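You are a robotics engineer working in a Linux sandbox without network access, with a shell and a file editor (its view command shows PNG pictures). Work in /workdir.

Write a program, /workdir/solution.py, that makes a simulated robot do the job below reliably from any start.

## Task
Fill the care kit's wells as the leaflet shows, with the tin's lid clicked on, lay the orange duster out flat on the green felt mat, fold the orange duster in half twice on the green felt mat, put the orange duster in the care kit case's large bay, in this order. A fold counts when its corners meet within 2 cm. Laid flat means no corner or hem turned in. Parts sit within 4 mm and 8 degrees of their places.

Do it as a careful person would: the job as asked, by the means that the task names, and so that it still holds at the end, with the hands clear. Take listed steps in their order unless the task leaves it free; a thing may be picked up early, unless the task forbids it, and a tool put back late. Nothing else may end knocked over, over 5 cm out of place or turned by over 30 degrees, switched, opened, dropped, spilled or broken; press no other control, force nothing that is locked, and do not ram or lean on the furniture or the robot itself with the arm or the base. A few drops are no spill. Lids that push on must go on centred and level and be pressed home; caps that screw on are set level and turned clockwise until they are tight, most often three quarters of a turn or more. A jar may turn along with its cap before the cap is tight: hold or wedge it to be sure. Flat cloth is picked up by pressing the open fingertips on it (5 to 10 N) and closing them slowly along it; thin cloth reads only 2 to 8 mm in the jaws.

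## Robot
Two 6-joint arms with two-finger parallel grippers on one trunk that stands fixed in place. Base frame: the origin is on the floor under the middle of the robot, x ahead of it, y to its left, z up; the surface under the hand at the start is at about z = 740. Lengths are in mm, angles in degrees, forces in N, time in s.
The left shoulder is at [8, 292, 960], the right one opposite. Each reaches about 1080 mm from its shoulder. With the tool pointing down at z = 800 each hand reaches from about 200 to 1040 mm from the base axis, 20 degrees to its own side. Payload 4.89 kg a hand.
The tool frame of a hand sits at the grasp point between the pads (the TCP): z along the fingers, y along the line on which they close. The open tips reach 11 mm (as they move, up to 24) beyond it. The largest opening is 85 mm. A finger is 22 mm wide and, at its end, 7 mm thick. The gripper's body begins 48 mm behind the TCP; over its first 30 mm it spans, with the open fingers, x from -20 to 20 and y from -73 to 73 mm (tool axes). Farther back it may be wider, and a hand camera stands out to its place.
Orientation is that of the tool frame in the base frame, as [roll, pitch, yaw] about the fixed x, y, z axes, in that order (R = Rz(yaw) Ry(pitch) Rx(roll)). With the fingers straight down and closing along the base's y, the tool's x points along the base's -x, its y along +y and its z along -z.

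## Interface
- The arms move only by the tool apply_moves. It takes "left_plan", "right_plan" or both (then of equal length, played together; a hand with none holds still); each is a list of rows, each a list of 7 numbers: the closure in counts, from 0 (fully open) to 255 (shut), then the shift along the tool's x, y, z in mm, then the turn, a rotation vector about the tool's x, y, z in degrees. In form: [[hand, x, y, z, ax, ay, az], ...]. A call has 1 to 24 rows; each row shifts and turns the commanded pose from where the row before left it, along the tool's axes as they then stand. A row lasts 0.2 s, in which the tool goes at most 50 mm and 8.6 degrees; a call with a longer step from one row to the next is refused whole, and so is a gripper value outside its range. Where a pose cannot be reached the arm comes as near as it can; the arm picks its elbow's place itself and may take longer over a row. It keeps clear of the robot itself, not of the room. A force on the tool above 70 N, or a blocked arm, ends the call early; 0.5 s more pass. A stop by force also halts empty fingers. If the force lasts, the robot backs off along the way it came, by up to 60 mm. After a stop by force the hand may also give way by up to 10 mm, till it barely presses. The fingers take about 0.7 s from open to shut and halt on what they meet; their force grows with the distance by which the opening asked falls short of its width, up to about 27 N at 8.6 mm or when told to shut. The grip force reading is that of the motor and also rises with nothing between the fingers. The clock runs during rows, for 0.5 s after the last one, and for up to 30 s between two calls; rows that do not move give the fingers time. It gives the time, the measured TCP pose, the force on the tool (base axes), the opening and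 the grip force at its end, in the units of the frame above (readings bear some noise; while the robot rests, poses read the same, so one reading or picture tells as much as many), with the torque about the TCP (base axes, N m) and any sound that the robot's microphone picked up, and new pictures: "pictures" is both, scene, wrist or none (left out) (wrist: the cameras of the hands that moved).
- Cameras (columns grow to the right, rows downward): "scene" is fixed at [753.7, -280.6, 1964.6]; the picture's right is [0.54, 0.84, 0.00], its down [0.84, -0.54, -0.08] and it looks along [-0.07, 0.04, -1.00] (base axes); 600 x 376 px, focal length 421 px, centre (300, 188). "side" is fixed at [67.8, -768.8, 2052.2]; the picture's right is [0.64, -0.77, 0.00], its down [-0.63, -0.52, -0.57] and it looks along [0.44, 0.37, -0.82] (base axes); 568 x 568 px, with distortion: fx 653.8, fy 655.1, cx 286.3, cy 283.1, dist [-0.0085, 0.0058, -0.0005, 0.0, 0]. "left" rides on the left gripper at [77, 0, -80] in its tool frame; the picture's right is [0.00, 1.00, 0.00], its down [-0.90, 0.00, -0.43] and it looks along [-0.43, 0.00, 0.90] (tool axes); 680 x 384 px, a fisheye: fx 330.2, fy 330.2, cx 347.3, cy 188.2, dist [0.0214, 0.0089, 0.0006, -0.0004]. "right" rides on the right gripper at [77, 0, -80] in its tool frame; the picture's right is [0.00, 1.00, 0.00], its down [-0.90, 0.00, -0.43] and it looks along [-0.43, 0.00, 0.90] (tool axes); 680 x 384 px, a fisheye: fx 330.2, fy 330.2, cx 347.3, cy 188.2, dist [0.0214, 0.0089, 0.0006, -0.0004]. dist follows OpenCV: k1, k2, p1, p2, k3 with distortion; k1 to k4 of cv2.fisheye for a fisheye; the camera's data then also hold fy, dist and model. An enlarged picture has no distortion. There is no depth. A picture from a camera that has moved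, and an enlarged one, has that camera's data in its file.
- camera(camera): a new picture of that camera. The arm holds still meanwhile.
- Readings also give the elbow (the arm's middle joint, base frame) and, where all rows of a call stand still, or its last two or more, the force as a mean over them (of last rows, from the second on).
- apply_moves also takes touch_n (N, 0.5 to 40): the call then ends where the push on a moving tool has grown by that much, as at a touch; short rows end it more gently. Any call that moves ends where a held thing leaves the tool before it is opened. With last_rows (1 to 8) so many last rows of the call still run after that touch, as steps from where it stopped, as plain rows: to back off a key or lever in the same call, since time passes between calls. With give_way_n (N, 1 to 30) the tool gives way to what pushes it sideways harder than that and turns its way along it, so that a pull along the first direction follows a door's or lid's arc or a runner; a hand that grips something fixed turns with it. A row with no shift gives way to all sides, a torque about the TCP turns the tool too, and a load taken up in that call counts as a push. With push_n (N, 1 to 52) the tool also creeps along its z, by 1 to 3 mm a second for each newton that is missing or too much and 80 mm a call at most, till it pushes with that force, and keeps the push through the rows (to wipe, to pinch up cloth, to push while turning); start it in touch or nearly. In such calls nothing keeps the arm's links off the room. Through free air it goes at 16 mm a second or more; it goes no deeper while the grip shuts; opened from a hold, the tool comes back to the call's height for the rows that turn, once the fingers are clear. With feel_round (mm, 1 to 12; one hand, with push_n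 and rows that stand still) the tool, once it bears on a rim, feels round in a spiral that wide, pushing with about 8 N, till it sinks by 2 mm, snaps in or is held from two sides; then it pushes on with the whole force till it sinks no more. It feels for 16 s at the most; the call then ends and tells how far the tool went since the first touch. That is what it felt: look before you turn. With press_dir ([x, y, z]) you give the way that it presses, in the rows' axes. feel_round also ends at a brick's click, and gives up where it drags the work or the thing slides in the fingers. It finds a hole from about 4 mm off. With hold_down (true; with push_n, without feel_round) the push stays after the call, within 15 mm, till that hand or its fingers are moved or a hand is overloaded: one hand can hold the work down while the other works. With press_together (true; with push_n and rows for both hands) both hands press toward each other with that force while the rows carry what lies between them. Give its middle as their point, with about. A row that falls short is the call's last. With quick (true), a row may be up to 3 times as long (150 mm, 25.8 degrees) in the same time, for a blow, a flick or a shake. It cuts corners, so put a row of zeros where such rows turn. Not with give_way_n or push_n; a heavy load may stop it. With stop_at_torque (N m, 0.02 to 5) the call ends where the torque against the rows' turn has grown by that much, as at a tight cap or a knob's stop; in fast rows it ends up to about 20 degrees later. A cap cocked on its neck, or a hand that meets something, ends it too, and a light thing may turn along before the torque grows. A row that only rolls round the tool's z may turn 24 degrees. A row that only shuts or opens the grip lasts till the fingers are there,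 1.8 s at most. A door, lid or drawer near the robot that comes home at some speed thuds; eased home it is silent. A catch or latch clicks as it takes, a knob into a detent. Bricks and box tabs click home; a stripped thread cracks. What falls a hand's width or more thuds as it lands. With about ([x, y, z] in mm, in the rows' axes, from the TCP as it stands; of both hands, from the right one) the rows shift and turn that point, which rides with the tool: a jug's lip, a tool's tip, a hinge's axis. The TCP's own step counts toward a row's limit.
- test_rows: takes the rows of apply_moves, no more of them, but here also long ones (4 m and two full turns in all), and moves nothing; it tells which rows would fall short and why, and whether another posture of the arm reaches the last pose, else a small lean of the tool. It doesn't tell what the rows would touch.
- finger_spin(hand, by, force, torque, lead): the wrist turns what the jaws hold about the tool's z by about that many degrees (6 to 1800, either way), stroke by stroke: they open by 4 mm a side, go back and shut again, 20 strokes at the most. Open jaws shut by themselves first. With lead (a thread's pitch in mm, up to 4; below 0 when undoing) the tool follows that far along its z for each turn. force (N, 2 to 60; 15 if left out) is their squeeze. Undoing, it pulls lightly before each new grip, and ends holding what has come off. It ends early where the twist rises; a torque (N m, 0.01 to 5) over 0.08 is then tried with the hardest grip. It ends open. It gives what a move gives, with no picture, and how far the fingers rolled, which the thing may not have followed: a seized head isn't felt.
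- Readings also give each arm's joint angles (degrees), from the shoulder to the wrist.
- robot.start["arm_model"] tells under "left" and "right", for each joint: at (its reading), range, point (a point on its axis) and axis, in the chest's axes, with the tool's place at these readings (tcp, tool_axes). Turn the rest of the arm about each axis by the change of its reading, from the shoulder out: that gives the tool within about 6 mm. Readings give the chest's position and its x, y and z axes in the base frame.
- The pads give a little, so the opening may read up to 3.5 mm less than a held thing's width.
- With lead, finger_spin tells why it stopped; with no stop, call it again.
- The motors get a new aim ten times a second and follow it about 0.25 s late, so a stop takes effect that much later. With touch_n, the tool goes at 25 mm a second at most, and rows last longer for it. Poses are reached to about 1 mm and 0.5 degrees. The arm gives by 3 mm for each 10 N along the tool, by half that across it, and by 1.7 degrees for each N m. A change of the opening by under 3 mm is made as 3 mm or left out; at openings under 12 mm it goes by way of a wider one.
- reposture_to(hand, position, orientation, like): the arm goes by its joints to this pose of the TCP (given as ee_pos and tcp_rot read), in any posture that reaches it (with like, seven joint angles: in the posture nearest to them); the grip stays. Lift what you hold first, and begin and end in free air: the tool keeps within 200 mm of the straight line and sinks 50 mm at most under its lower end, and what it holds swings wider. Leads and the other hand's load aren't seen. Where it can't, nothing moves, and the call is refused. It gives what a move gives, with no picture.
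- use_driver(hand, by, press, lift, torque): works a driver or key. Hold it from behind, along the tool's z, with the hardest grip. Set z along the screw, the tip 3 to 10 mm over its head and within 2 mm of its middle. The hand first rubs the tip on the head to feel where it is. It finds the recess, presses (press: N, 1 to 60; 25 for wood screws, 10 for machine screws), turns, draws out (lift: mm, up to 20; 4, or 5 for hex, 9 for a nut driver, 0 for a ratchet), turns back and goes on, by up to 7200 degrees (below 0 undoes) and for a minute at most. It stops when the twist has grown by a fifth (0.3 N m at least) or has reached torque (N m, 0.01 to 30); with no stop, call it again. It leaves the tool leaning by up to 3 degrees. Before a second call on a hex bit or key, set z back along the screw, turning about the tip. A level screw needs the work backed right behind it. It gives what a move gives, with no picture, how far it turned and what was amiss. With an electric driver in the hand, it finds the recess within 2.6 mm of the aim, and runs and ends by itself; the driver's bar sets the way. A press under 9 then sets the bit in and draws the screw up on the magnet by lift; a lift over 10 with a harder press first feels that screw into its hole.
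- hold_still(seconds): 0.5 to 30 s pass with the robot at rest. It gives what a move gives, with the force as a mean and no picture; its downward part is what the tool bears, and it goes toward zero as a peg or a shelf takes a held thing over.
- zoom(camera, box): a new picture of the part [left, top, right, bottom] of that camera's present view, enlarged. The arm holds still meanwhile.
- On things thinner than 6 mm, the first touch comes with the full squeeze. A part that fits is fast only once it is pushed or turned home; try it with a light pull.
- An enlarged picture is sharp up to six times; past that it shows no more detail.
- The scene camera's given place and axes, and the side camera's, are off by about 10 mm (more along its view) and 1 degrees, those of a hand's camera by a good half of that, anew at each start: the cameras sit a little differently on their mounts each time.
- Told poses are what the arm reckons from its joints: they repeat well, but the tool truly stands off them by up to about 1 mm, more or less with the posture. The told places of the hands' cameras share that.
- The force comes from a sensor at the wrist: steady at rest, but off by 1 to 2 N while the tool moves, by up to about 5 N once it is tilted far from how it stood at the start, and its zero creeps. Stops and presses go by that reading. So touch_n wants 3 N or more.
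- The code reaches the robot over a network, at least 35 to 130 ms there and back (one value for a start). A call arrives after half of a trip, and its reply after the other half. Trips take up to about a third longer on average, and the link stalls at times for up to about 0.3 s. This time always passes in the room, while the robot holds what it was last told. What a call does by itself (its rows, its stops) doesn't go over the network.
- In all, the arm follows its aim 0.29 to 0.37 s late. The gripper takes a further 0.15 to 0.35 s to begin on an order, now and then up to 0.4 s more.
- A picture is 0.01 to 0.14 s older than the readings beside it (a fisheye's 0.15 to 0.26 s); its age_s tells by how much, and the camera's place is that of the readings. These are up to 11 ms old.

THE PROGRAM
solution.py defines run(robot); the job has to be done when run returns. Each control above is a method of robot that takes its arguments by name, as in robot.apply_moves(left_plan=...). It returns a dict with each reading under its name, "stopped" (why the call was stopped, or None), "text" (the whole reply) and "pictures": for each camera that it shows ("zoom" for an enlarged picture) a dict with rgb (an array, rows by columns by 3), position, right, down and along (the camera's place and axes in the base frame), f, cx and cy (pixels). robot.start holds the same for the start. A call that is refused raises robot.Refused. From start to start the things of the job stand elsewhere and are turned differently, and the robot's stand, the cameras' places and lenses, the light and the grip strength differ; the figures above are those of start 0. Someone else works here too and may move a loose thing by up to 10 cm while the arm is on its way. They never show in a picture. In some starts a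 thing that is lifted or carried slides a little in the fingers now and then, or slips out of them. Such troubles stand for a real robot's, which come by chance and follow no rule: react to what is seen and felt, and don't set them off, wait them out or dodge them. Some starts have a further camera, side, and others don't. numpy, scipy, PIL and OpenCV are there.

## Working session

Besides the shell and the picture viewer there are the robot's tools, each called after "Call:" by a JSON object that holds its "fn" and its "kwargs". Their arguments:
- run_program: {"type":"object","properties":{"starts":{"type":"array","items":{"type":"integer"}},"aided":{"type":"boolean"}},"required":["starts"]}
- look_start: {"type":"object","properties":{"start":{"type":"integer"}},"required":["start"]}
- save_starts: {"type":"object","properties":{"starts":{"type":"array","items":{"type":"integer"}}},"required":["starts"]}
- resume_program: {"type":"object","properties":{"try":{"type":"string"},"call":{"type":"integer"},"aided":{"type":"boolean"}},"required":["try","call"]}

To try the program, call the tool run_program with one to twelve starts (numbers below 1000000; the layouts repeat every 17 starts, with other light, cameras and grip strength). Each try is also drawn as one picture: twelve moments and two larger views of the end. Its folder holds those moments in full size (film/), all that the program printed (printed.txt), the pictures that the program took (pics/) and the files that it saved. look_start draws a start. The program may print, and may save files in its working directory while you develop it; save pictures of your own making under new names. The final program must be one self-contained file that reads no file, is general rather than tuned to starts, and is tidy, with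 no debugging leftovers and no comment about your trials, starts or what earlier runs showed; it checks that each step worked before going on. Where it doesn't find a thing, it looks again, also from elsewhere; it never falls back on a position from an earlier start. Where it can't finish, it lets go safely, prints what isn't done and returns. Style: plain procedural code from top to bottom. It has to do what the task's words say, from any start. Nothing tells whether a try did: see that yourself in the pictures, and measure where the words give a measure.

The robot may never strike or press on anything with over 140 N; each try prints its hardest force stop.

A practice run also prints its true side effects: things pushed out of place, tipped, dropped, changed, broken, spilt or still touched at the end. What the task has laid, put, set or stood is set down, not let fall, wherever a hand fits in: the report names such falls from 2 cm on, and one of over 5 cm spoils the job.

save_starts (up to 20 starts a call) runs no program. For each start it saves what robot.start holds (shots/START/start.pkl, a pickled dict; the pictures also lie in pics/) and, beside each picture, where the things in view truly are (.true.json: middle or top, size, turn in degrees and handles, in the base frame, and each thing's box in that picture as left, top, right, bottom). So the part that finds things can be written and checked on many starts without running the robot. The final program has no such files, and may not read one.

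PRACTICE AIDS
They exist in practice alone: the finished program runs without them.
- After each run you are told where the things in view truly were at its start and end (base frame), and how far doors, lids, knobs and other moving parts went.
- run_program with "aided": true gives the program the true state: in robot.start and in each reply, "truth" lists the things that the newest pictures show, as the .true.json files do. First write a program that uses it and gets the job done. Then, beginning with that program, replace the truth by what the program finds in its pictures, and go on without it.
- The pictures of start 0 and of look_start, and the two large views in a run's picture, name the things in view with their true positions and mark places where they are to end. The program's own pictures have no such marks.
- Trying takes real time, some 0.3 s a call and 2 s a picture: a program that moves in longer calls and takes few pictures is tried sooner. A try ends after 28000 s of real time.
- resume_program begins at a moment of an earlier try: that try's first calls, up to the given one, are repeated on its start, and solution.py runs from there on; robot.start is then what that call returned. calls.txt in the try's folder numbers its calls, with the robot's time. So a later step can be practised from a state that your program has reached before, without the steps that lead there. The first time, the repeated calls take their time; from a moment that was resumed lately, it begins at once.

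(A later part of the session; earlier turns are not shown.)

View /workdir/pics/a.png

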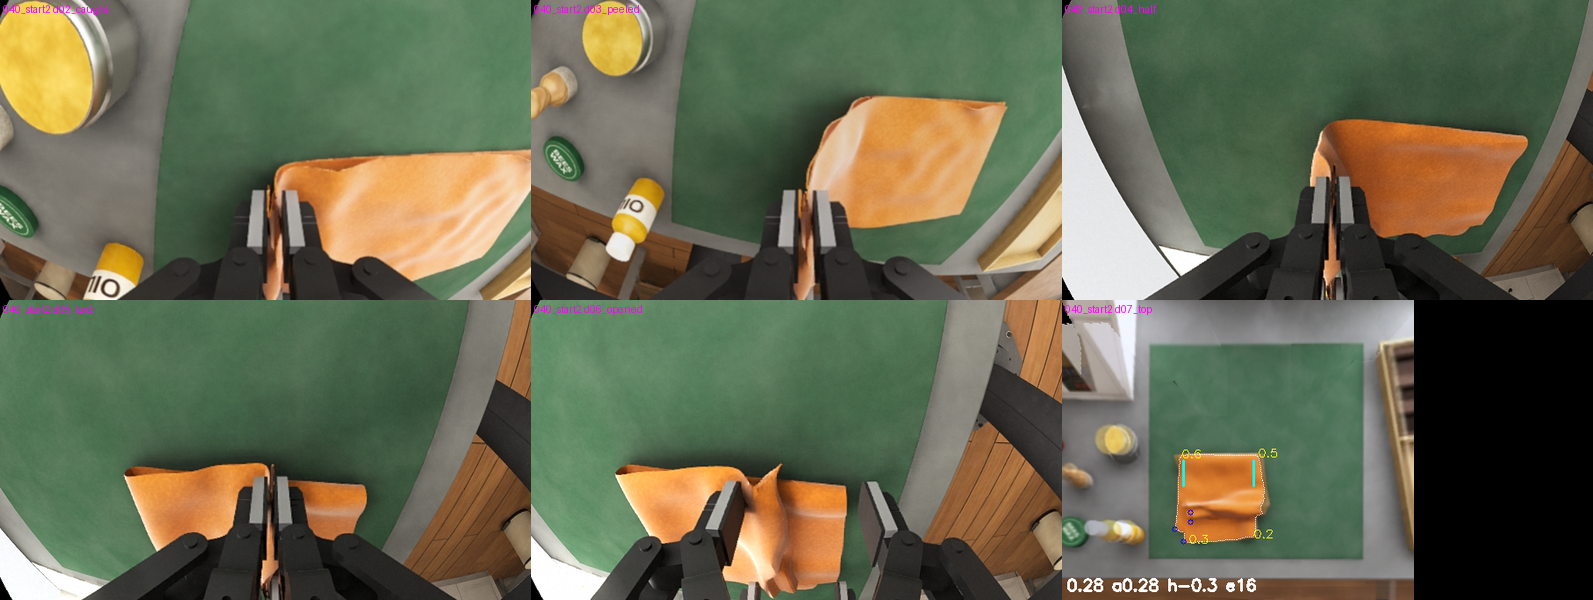

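```bash
cd /workdir/dev; ls -la; wc -l p*.py; cat p1_motion.py
```

```text
total 320
drwxr-xr-x 5 agent agent  4096 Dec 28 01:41 .
drwxr-xr-x 8 agent agent  4096 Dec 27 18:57 ..
drwxr-xr-x 2 agent agent  4096 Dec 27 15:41 __pycache__
-rw-r--r-- 1 agent agent  1310 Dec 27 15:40 basic.py
-rwxr-xr-x 1 agent agent   356 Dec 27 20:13 brief
-rwxr-xr-x 1 agent agent   177 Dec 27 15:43 build.sh
-rw-r--r-- 1 agent agent   653 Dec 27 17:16 cal11.pkl
-rw-r--r-- 1 agent agent   653 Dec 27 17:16 cal12.pkl
-rw-r--r-- 1 agent agent   653 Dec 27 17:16 cal13.pkl
-rw-r--r-- 1 agent agent   653 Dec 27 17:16 cal14.pkl
-rw-r--r-- 1 agent agent   653 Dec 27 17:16 cal17.pkl
-rw-r--r-- 1 agent agent   653 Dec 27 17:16 cal2.pkl
-rw-r--r-- 1 agent agent   653 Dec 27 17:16 cal24.pkl
-rw-r--r-- 1 agent agent   653 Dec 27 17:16 cal3.pkl
-rw-r--r-- 1 agent agent   653 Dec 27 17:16 cal4.pkl
-rw-r--r-- 1 agent agent   653 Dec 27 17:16 cal5.pkl
-rw-r--r-- 1 agent agent   653 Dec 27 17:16 cal8.pkl
-rw-r--r-- 1 agent agent   653 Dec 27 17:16 cal9.pkl
-rw-r--r-- 1 agent agent  5331 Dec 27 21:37 dbg.py
-rw-r--r-- 1 agent agent   661 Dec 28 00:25 f1.py
-rwxr-xr-x 1 agent agent   143 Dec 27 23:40 last
-rwxr-xr-x 1 agent agent   104 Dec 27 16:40 lg
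-rw-r--r-- 1 agent agent  1878 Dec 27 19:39 mock.py
-rw-r--r-- 1 agent agent   705 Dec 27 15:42 mont.py
-rw-r--r-- 1 agent agent  1590 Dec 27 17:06 off.py
drwxr-xr-x 2 agent agent  4096 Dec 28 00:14 old
-rw-r--r-- 1 agent agent  8057 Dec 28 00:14 p1_motion.py
-rw-r--r-- 1 agent agent  5404 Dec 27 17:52 p2_camera.py
-rw-r--r-- 1 agent agent  8191 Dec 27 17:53 p3_mat.py
-rw-r--r-- 1 agent agent 12060 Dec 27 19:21 p4_parts.py
-rw-r--r-- 1 agent agent 21813 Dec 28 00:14 p5_kit.py
-rw-r--r-- 1 agent agent  6813 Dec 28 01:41 p6_cloth.py
-rw-r--r-- 1 agent agent 14609 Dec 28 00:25 p7_flat.py
-rw-r--r-- 1 agent agent  7068 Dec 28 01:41 p8_fold.py
-rw-r--r-- 1 agent agent   479 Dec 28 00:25 p9_main.py
-rw-r--r-- 1 agent agent   506 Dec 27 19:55 redo.py
-rw-r--r-- 1 agent agent   752 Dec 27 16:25 rows.py
drwxr-xr-x 3 agent agent  4096 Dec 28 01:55 var
-rw-r--r-- 1 agent agent  1428 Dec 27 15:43 x1.py
-rw-r--r-- 1 agent agent   527 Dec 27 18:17 x10.py
-rw-r--r-- 1 agent agent  1688 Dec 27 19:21 x11.py
-rw-r--r-- 1 agent agent  1024 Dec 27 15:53 x2.py
-rw-r--r-- 1 agent agent  1154 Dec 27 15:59 x3.py
-rw-r--r-- 1 agent agent  1501 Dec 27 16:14 x4.py
-rw-r--r-- 1 agent agent   998 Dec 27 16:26 x5.py
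-rw-r--r-- 1 agent agent  1518 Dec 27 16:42 x6.py
-rw-r--r-- 1 agent agent   777 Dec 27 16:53 x7.py
-rw-r--r-- 1 agent agent   779 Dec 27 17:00 x8.py
-rw-r--r-- 1 agent agent   623 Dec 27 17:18 x9.py
-rw-r--r-- 1 agent agent  3921 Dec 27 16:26 xc.py
-rw-r--r-- 1 agent agent   784 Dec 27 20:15 y1.py
-rw-r--r-- 1 agent agent  1476 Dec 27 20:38 y2.py
-rw-r--r-- 1 agent agent  1173 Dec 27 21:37 y3.py
-rw-r--r-- 1 agent agent  1587 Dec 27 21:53 y4.py
-rw-r--r-- 1 agent agent  1606 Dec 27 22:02 y5.py
-rw-r--r-- 1 agent agent  3031 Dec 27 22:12 y6.py
-rw-r--r-- 1 agent agent  4266 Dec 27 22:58 y7.py
-rw-r--r-- 1 agent agent  3919 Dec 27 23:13 y8.py
-rw-r--r-- 1 agent agent  1088 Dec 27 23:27 y9.py
-rw-r--r-- 1 agent agent   403 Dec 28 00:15 z1.py
-rw-r--r-- 1 agent agent   643 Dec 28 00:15 z2.py
-rw-r--r-- 1 agent agent  2475 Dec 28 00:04 z3.py
-rw-r--r-- 1 agent agent   730 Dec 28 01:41 z4.py
  214 p1_motion.py
  119 p2_camera.py
  155 p3_mat.py
  215 p4_parts.py
  500 p5_kit.py
  140 p6_cloth.py
  277 p7_flat.py
  147 p8_fold.py
   14 p9_main.py
 1781 total
import itertools

import cv2
import numpy as np
from scipy import ndimage
from scipy.optimize import least_squares
from scipy.spatial import cKDTree
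from scipy.spatial.transform import Rotation

HANDS = ("left", "right")
UP = np.array([0.0, 0.0, 1.0])
ARM_LENGTH, WRIST_ASIDE, WRIST_AHEAD, TOOL_LENGTH = 817.0, 134.0, 100.0, 242.0
W = {}  # what the program knows: the robot, its last reply, the commanded poses, the things found


class Unfinished(Exception):
    """A step that can't be done."""


# ---------------------------------------------------------------- geometry

def vec(*values):
    return np.array(values, float)


def at_height(point, z):
    return vec(point[0], point[1], z)


def unit(v):
    return v / max(np.linalg.norm(v), 1e-9)


def heading(angle):
    return vec(np.cos(np.radians(angle)), np.sin(np.radians(angle)), 0)


def bearing(v):
    return float(np.degrees(np.arctan2(v[1], v[0])))


def wrap(angle, period=360.0):
    return (angle + period / 2) % period - period / 2


def spin(axis, angle):
    return Rotation.from_rotvec(np.radians(angle) * np.asarray(axis, float)).as_matrix()


def down(yaw, pitch=0.0):
    """Tool axes: fingers down, closing across the heading yaw, tips swung toward it by pitch."""
    return spin(UP, yaw) @ np.diag([-1.0, 1.0, -1.0]) @ spin((0, 1, 0), -pitch)


def angle_between(a, b):
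    return float(np.degrees(Rotation.from_matrix(a.T @ b).magnitude()))


# ---------------------------------------------------------------- arms

def other(hand):
    return HANDS[hand == "left"]


def pose(hand):
    reply = W["reply"]
    rot = Rotation.from_euler("xyz", reply[hand + "_tcp_rot"], degrees=True)
    return np.array(reply[hand + "_ee_pos"], float), rot.as_matrix()


def gap(hand):
    return W["reply"][hand + "_finger_gap"]


def force(hand):
    return np.array(W["reply"][hand + "_ft_force"], float)


def joints(hand):
    return np.array(W["reply"][hand + "_joint angles"], float)


def counts(opening):
    return float(np.interp(opening, [0, 4, 18.5, 32.4, 45.2, 58.4, 72.4, 85], [255, 241, 200, 160, 120, 80, 40, 0]))


def tip_length(opening):
    """How far the fingertips reach beyond the TCP at this opening."""
    return float(np.interp(opening, [18, 32, 45, 58, 72, 85], [24, 23.1, 21.5, 19, 15.2, 10.6]))


def azimuth(hand, wrist):
    """Heading of the arm's plane when its wrist is at this place."""
    out = wrist - W["base"][hand]
    aside = np.degrees(np.arcsin(min(1.0, WRIST_ASIDE / np.hypot(out[0], out[1]))))
    return bearing(out) + (aside if hand == "left" else -aside)


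def slack(hand, point, axes):
    """By how many mm the arm could stretch farther than this pose needs."""
    wrist = point - TOOL_LENGTH * axes[:, 2]
    ahead = heading(azimuth(hand, wrist))
    out = wrist - WRIST_AHEAD * unit(np.cross(axes[:, 2], np.cross(UP, ahead))) - W["base"][hand]
    return ARM_LENGTH - np.hypot(out @ ahead, out[2])


def leant(hand, point, axes, spare=14):
    """These tool axes, leant outward as far as the arm needs to get to this point."""
    across = np.cross(heading(azimuth(hand, point)), UP)
    for lean in np.arange(0, 61, 1.0):
        if slack(hand, point, spin(across, lean) @ axes) > spare:
            break
    return spin(across, lean) @ axes


def reaching(hand, point, yaw, pitch=0.0):
    return leant(hand, point, down(yaw, pitch))


def lean_of(axes):
    return float(np.degrees(np.arccos(np.clip(-axes[2, 2], -1, 1))))


def yaw_and_lean(hand, point, axes):
    """Splits tool axes into a yaw within the wrist's range and a lean (rotation vector)."""
    lean = unit(np.cross(-UP, axes[:, 2])) * lean_of(axes)
    level = Rotation.from_rotvec(-lean, degrees=True).as_matrix() @ axes
    middle = azimuth(hand, point - TOOL_LENGTH * axes[:, 2])
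    return middle + wrap(bearing(-level[:, 0]) - middle), lean


def yaw_of(hand):
    return yaw_and_lean(hand, *W["aim"][hand])[0]


def begin(robot):
    W.update(robot=robot, reply=robot.start, mount={}, gain={}, case=np.zeros(4), filled=[], parts={}, clicks=0, tin=0.0, duster=np.zeros((0, 3)))
    W["in the way"], W["duster moves"] = np.zeros((0, 3)), 0
    chest = np.array(robot.start["chest position"], float)
    W["base"] = {hand: chest + robot.start["arm_model"][hand]["point"][0] for hand in HANDS}
    W["aim"] = {hand: pose(hand) for hand in HANDS}
    W["grip"] = {hand: 0.0 if gap(hand) > 30 else 255.0 for hand in HANDS}


def play(paths, within=6.0, **options):
    """Sends each hand through its list of poses, one row apiece. Returns why it stopped, or None.

    A hand that ends farther than within from its pose has fallen short."""
    while next(iter(paths.values())):
        plans = {}
        for hand, path in paths.items():
            rows = []
            for point, axes in path[:24]:
                was_point, was_axes = W["aim"][hand]
                turn = Rotation.from_matrix(was_axes.T @ axes).as_rotvec(degrees=True)
                rows.append([W["grip"][hand], *(was_axes.T @ (point - was_point)).tolist(), *turn.tolist()])
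                W["aim"][hand] = (point, axes)
            plans[hand + "_plan"] = rows
        W["reply"] = W["robot"].apply_moves(**plans, **options)
        stopped, done = W["reply"]["stopped"], 24
        W["clicks"] += any("heard" in line and ("snap" in line or "click" in line) for line in W["reply"]["text"].splitlines())
        for hand, path in paths.items():
            (point, axes), (aim_point, aim_axes) = pose(hand), W["aim"][hand]
            miss, tilt = np.linalg.norm(point - aim_point), angle_between(axes, aim_axes)
            if stopped or "push_n" in options or "give_way_n" in options:
                W["aim"][hand] = (point, axes)
            elif miss > 6 or tilt > 3:
                note("SHORT", hand, point - W["mat"], point - aim_point, tilt, W["reply"]["text"][:0])
                W["aim"][hand], done = (point, axes), 23 if len(path) > 24 else 24
                stopped = "fell short" if miss > within or tilt > min(within / 2, 8) else None
        if stopped:
            return stopped
        paths = {hand: path[done:] for hand, path in paths.items()}
    return None


def glide(ways, step=48.0, turn=8.3, rest=0, **options):
    """Moves the hands together through their waypoints, in rows of at most step mm and turn degrees."""
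    paths = {hand: [] for hand in ways}
    last = {hand: W["aim"][hand] for hand in ways}
    for leg in range(len(next(iter(ways.values())))):
        legs, rows = {}, 1
        for hand in ways:
            (p0, r0), (p1, r1) = last[hand], ways[hand][leg]
            (yaw0, lean0), (yaw1, lean1) = yaw_and_lean(hand, p0, r0), yaw_and_lean(hand, p1, r1)
            legs[hand] = (p0, p1 - p0, yaw0, yaw1 - yaw0, lean0, lean1 - lean0)
            swing = np.linalg.norm(lean1 - lean0)
            tilted = np.sin(np.radians(max(np.linalg.norm(lean0), np.linalg.norm(lean1))))
            swing = np.hypot(swing, abs(yaw1 - yaw0) + swing * tilted)
            rows = max(rows, int(np.ceil(max(np.linalg.norm(p1 - p0) / step, swing / turn))))
            last[hand] = (p1, r1)
        for hand, (point, travel, yaw, roll, lean, swing) in legs.items():
            for share in np.arange(1, rows + 1) / rows:
                leaning = Rotation.from_rotvec(lean + share * swing, degrees=True).as_matrix()
                paths[hand].append((point + share * travel, leaning @ down(yaw + share * roll)))
    return play({hand: paths[hand] + [last[hand]] * rest for hand in ways}, **options)


def move(hand, point, axes=None, **options):
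    return glide({hand: [(np.array(point, float), W["aim"][hand][1] if axes is None else axes)]}, **options)


def shift(hand, by, **options):
    return move(hand, W["aim"][hand][0] + by, **options)


def go(hand, point, yaw=None, pitch=0.0, **options):
    return move(hand, point, reaching(hand, point, yaw_of(hand) if yaw is None else yaw, pitch), **options)


def set_jaws(hand, opening, rows=1):
    W["grip"][hand] = counts(opening)
    play({hand: [W["aim"][hand]] * rows})
    return gap(hand)
```

```bash
cd /workdir/dev; cat p2_camera.py p3_mat.py
```

```text
# ---------------------------------------------------------------- cameras

CAMERA_PLACE = vec(77, 0, -80)
CAMERA_AXES = np.array([[0, -0.903, -0.43], [1, 0, 0], [0, -0.43, 0.903]])


def take(camera, box=None):
    """A new picture, or an enlarged part of the camera's view."""
    if box is None:
        picture = W["robot"].camera(camera=camera)["pictures"][camera]
    else:
        picture = W["robot"].zoom(camera=camera, box=[int(round(side)) for side in box])["pictures"]["zoom"]
    return dict(picture, camera=camera, gap=gap(camera) if camera in HANDS else None)


def frame(picture, mount=None):
    """The camera's place and axes (as columns), corrected by what is known of its mount."""
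    if mount is None:
        mount = W["mount"].get(picture["camera"], np.zeros(6))
    axes = np.column_stack([picture["right"], picture["down"], picture["along"]])
    return picture["position"] + axes @ mount[:3], axes @ Rotation.from_rotvec(mount[3:], degrees=True).as_matrix()


def lens(picture, radius):
    """Distorted radius for a ray's angle off the axis (fisheye) or its tangent (other lenses)."""
    k = picture.get("dist")
    if k is None:
        return radius
    r2 = radius * radius
    if picture["model"] == "fisheye":
        return radius * (1 + r2 * (k[0] + r2 * (k[1] + r2 * (k[2] + r2 * k[3]))))
    return radius * (1 + r2 * (k[0] + r2 * (k[1] + r2 * k[4])))


def project(picture, points, mount=None):
    """Pixel positions of points given in the base frame."""
    place, axes = frame(picture, mount)
    local = (np.asarray(points, float) - place) @ axes
    across = np.maximum(np.hypot(local[..., 0], local[..., 1]), 1e-9)
    if picture.get("model") == "fisheye":
        radius = np.arctan2(across, local[..., 2])
    else:
        radius = np.minimum(across / np.maximum(local[..., 2], 1e-3), 3.0)
    scale = lens(picture, radius) / across
    return np.stack([picture["cx"] + picture["f"] * scale * local[..., 0],
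                     picture["cy"] + picture.get("fy", picture["f"]) * scale * local[..., 1]], -1)


def rays(picture, pixels):
    """The camera's place and the unit directions in which it sees these pixels."""
    place, axes = frame(picture)
    pixels = np.asarray(pixels, float)
    x = (pixels[..., 0] - picture["cx"]) / picture["f"]
    y = (pixels[..., 1] - picture["cy"]) / picture.get("fy", picture["f"])
    seen = np.maximum(np.hypot(x, y), 1e-9)
    radius = seen.copy()
    for _ in range(6):
        radius = radius * seen / lens(picture, radius)
    angle = radius if picture.get("model") == "fisheye" else np.arctan(radius)
    local = np.stack([np.sin(angle) * x / seen, np.sin(angle) * y / seen, np.cos(angle)], -1)
    return place, local @ axes.T


def on_level(picture, pixels, z):
    place, directions = rays(picture, pixels)
    return place + directions * ((z - place[2]) / np.minimum(directions[..., 2:], -1e-3))


def grid(centre, half, cell):
    """Level points around the centre; rows run along x and columns along y."""
    half = np.broadcast_to(half, 2)
    x, y = (np.arange(-h, h + cell / 2, cell) for h in half)
    return np.stack(np.broadcast_arrays(centre[0] + x[:, None], centre[1] + y[None, :], centre[2]), -1)


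def sample(image, pixels):
    """The image's values at any array of pixel positions."""
    flat = pixels.reshape(-1, 2).astype(np.float32)
    table = np.vstack([flat, np.zeros((256 - len(flat) % 256, 2), np.float32)]).reshape(-1, 256, 2)
    values = cv2.remap(image, table, None, cv2.INTER_LINEAR, borderMode=cv2.BORDER_REPLICATE)
    return values.reshape(-1, *image.shape[2:])[:len(flat)].reshape(*pixels.shape[:-1], *image.shape[2:])


def in_view(picture, pixels):
    """Which pixels lie in the picture and clear of the hand's own fingers."""
    rows, columns = picture["rgb"].shape[:2]
    u, v = pixels[..., 0], pixels[..., 1]
    inside = (u > 2) & (u < columns - 3) & (v > 2) & (v < rows - 3)
    return inside & (sample(fingers(picture), pixels) == 0)


def fingers(picture):
    if "fingers" not in picture:
        plain = picture.get("model") != "fisheye"
        picture["fingers"] = np.zeros(picture["rgb"].shape[:2], np.uint8) if plain else finger_mask(picture)
    return picture["fingers"]


def finger_mask(picture):
    """The part of a hand's picture that its fingers and the lens's rim may cover."""
    rows, columns = picture["rgb"].shape[:2]
    mask = np.zeros((rows, columns), np.uint8)
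    place, axes = frame(picture, np.zeros(6))
    tool = axes @ CAMERA_AXES.T
    tcp = place - tool @ CAMERA_PLACE
    inner, tip = picture["gap"] / 2, tip_length(picture["gap"])
    for side in (-1, 1):
        for (y0, y1), (z0, z1), x in (((inner, inner + 8), (tip, tip - 40), 11),
                                      ((inner + 6, inner + 14), (tip - 18, tip - 45), 11),
                                      ((inner + 4, max(inner + 32, 55)), (tip - 44, -70), 19)):
            block = [(a, side * b, c) for a in (-x, x) for b in (y0, y1) for c in (z0, z1)]
            outline = cv2.convexHull(project(picture, tcp + np.array(block) @ tool.T).astype(np.int32))
            cv2.fillConvexPoly(mask, outline, 255)
    mask[rows - 8:] = 255
    v, u = np.mgrid[:rows, :columns]
    mask[np.hypot(u - picture["cx"], v - picture["cy"]) > 1.08 * picture["f"]] = 255
    return cv2.dilate(mask, np.ones((7, 7) if picture["camera"] in W["mount"] else (41, 41), np.uint8))


# ---------------------------------------------------------------- seeing the mat and the case

TABLE, MAT_TOP, MAT_HALF = 740.0, 742.0, 184.8
# The case in its own axes: x across it, y from the wells toward the large bay, z up from its underside.
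FLOOR, FOAM, RIM = 6.0, 20.0, 26.0
CASE = (0.0, 0.0, 95.0, 169.0)
INSERT = (0.0, -87.7, 88.0, 74.9)
BAY = (0.0, 78.0, 87.0, 83.0)
WELLS = {"tin": (-52.6, -124.4, 27, 27), "brush": (37.0, -132.8, 41, 16.5), "slicker": (34.3, -86.9, 43, 12),
         "eraser": (22.5, -40.3, 10, 20), "dauber": (65.2, -39.4, 15.4, 15.4), "dye": (-19.3, -40.9, 14.4, 14.4),
         "oil": (-64.3, -54.7, 16.9, 16.9)}


def colours(picture):
    """The picture with its colour cast and exposure evened out, so that the table is mid grey."""
    gain = W["gain"].get(picture["camera"], np.ones(3) / 255)
    return cv2.GaussianBlur(picture["rgb"].astype(np.float32), (3, 3), 0.6) * gain.astype(np.float32)


def greenness(rgb):
    return (rgb[..., 1] - np.maximum(rgb[..., 0], rgb[..., 2])) / (rgb[..., 1] + 0.05)


def placed(place, points):
    """Points of a thing in the base frame; its place is x, y, z and yaw."""
    return place[:3] + np.asarray(points, float) @ spin(UP, place[3]).T


def rectangle(box, z, spacing):
    """Points along the sides of a level rectangle (middle x, y and half sizes), and the outward direction at each."""
    points, outward = [], []
    for side in range(4):
        out, across = heading(90 * side), heading(90 * side + 90)
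        depth, length = box[2 + side % 2], box[3 - side % 2] - 3
        for place in np.linspace(-length, length, int(2 * length / spacing) + 2):
            points.append(vec(box[0], box[1], z) + depth * out + place * across)
            outward.append(out)
    return np.array(points), np.array(outward)


def outlines(thing, picture):
    """A thing's edges in its own axes, their outward directions, and a picture that gets darker across them."""
    rgb = colours(picture)
    if thing == "mat":
        return [(*rectangle((0, 0, MAT_HALF, MAT_HALF), 0, 6), 2 * np.maximum(-0.02, greenness(rgb)) * rgb[..., 1])]
    eye = (picture["position"] - W["case"][:3]) @ spin(UP, W["case"][3])
    wells = [rectangle(box, FOAM, 4) for name, box in WELLS.items() if name not in W["filled"]]
    points, outward = rectangle(INSERT, RIM, 4)
    behind_rim = np.sum((eye - points) * outward, 1) > -10
    inner = [np.vstack(both) for both in zip((points[behind_rim], outward[behind_rim]), *wells)]
    points, outward = rectangle(CASE, RIM, 6)
    over_rim = np.sum((eye - points) * outward, 1) < 0
    return [(*inner, -np.log(rgb[..., 0] + 0.03)), (points[over_rim], outward[over_rim], 2 * np.minimum(0.2, rgb[..., 0] - rgb[..., 2]))]


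def find_edges(picture, feature, points, outward, reach):
    """Where the feature falls most steeply across an outline: which points, their pixels and normals."""
    middle = project(picture, points)
    tangent = project(picture, points + np.cross(UP, outward)) - middle
    normal = tangent[:, ::-1] * (1, -1) / np.maximum(np.linalg.norm(tangent, axis=1, keepdims=True), 1e-9)
    normal *= np.sign(np.sum(normal * (project(picture, points + outward) - middle), 1, keepdims=True))
    steps = np.arange(-reach - 2, reach + 2.1, 0.5)
    pixels = middle[:, None] + steps[:, None] * normal[:, None]
    profile = sample(feature, pixels)
    fall = profile[:, :-6] - profile[:, 6:]
    rows, best = np.arange(len(points)), fall[:, 1:-1].argmax(1) + 1
    before, peak, after = (fall[rows, best + k] for k in (-1, 0, 1))
    place = steps[best + 3] + 0.25 * (after - before) / np.maximum(2 * peak - before - after, 1e-6)
    good = (peak > 0.08) & (peak >= np.maximum(before, after)) & in_view(picture, pixels[rows, best + 3])
    return good, (middle + place[:, None] * normal)[good], normal[good]


def fit_outlines(sights, reaches, remount=False):
    """Fits the places of the mat and the case, and on request the camera's mount, to their edges.

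    A sight is a thing's name and a picture. Returns the share of the edges in view that fit."""
    hand = sights[0][1]["camera"]
    start = np.concatenate([W["mount"].get(hand, np.zeros(6)), W["mat place"], W["case"]])
    spread = np.concatenate([vec(8, 8, 8, 1, 1, 1) * remount, (30, 30, 0, 2), (4, 4, 0.5 * remount, 2)])
    slots = {"mat": slice(6, 10), "case": slice(10, 14)}
    models = [(slots[thing], picture, *outline) for thing, picture in sights for outline in outlines(thing, picture)]

    def misses(change):
        values = start + change * spread
        return np.concatenate([change] + [
            np.sum((project(picture, placed(values[slot], points[good]), values[:6]) - pixels) * normal, 1)
            for (slot, picture, points, _, _), (good, pixels, normal) in zip(models, edges)])

    change, values = np.zeros(14), start
    for reach in reaches:
        edges, in_sight = [], 0
        for slot, picture, points, outward, feature in models:
            points, outward = placed(values[slot], points), outward @ spin(UP, values[slot][3]).T
            edges.append(find_edges(picture, feature, points, outward, reach))
            in_sight += in_view(picture, project(picture, points)).sum()
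        change = least_squares(misses, change, loss="cauchy", f_scale=max(0.4, reach / 8), max_nfev=20).x
        values = start + change * spread
        W["mount"][hand] = values[:6]
    W["mat place"], W["case"] = values[slots["mat"]], values[slots["case"]]
    W["mat"] = W["mat place"][:3]
    return np.sum(np.abs(misses(change)[14:]) < 1.2) / max(in_sight, 60)


def top_view(pictures, cells, feature):
    """The mean over the pictures of a feature at these points, and whether any of them shows the point."""
    total, views = 0.0, 0
    for picture in pictures:
        pixels = project(picture, cells)
        seen = in_view(picture, pixels)
        total, views = total + seen * sample(feature(picture).astype(np.float32), pixels), views + seen
    return total / np.maximum(views, 1), views > 0


def search_mat(pictures):
    """The middle of the green square that these pictures show, or None."""
    cells = grid(vec(700, 0, MAT_TOP), (600, 800), 8.0)
    green = np.minimum(1.0, 1.5 * top_view(pictures, cells, lambda picture: greenness(colours(picture)) > 0.14)[0])
    side = int(2 * MAT_HALF / 8)
    inside = cv2.blur(green, (side, side))
    score = 2 * inside * side ** 2 - cv2.blur(green, (side + 8, side + 8)) * (side + 8) ** 2
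    best = np.unravel_index(score.argmax(), score.shape)
    return cells[best] if inside[best] > 0.45 else None


def balance(camera, pictures):
    """Takes a camera's colour cast and exposure from the table round the mat."""
    points = W["mat"] + rectangle((0, 0, MAT_HALF + 20, MAT_HALF + 20), 0, 8)[0]
    table = np.vstack([sample(p["rgb"], project(p, points))[in_view(p, project(p, points))] for p in pictures])
    grey = table[np.ptp(table, axis=1) < 0.3 * table.max(1)]
    if len(grey) > 20:
        W["gain"][camera] = 0.5 / np.median(grey, 0)


def search_case(pictures):
    """The place of the dark insert with the light bay beside it, or None."""
    def contrast(picture):
        rgb = colours(picture)
        dark = (rgb.max(-1) < 0.4) & (rgb[..., 0] > rgb[..., 1]) & (rgb[..., 1] - rgb[..., 2] < 0.045)
        return 1.0 * dark - ((rgb[..., 1] > 0.4) & (rgb[..., 1] > 1.15 * rgb[..., 2]) & (rgb[..., 0] > rgb[..., 1]))

    cells = grid(at_height(W["mat"] - (0, 330, 0), TABLE + FOAM), (360, 420), 4.0)
    view = top_view(pictures, cells, contrast)[0].astype(np.float32)
    best = (0.0, None)
    for yaw in range(0, 360, 4):
        x, y, _ = np.moveaxis(grid(np.zeros(3), 196, 4.0) @ spin(UP, yaw), -1, 0)
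        insert = (np.abs(x) < INSERT[2]) & (np.abs(y - INSERT[1]) < INSERT[3])
        pattern = np.float32(2.0 * insert - ((np.abs(x) < 95) & (np.abs(y) < 169)))
        score = cv2.filter2D(view, -1, pattern, borderType=cv2.BORDER_CONSTANT) / np.abs(pattern).sum()
        peak = np.unravel_index(score.argmax(), score.shape)
        if score[peak] > best[0]:
            best = (score[peak], vec(*cells[peak][:2], TABLE, yaw))
    W['dbg']=best[0]
    return best[1] if best[0] > 0.4 else None
```

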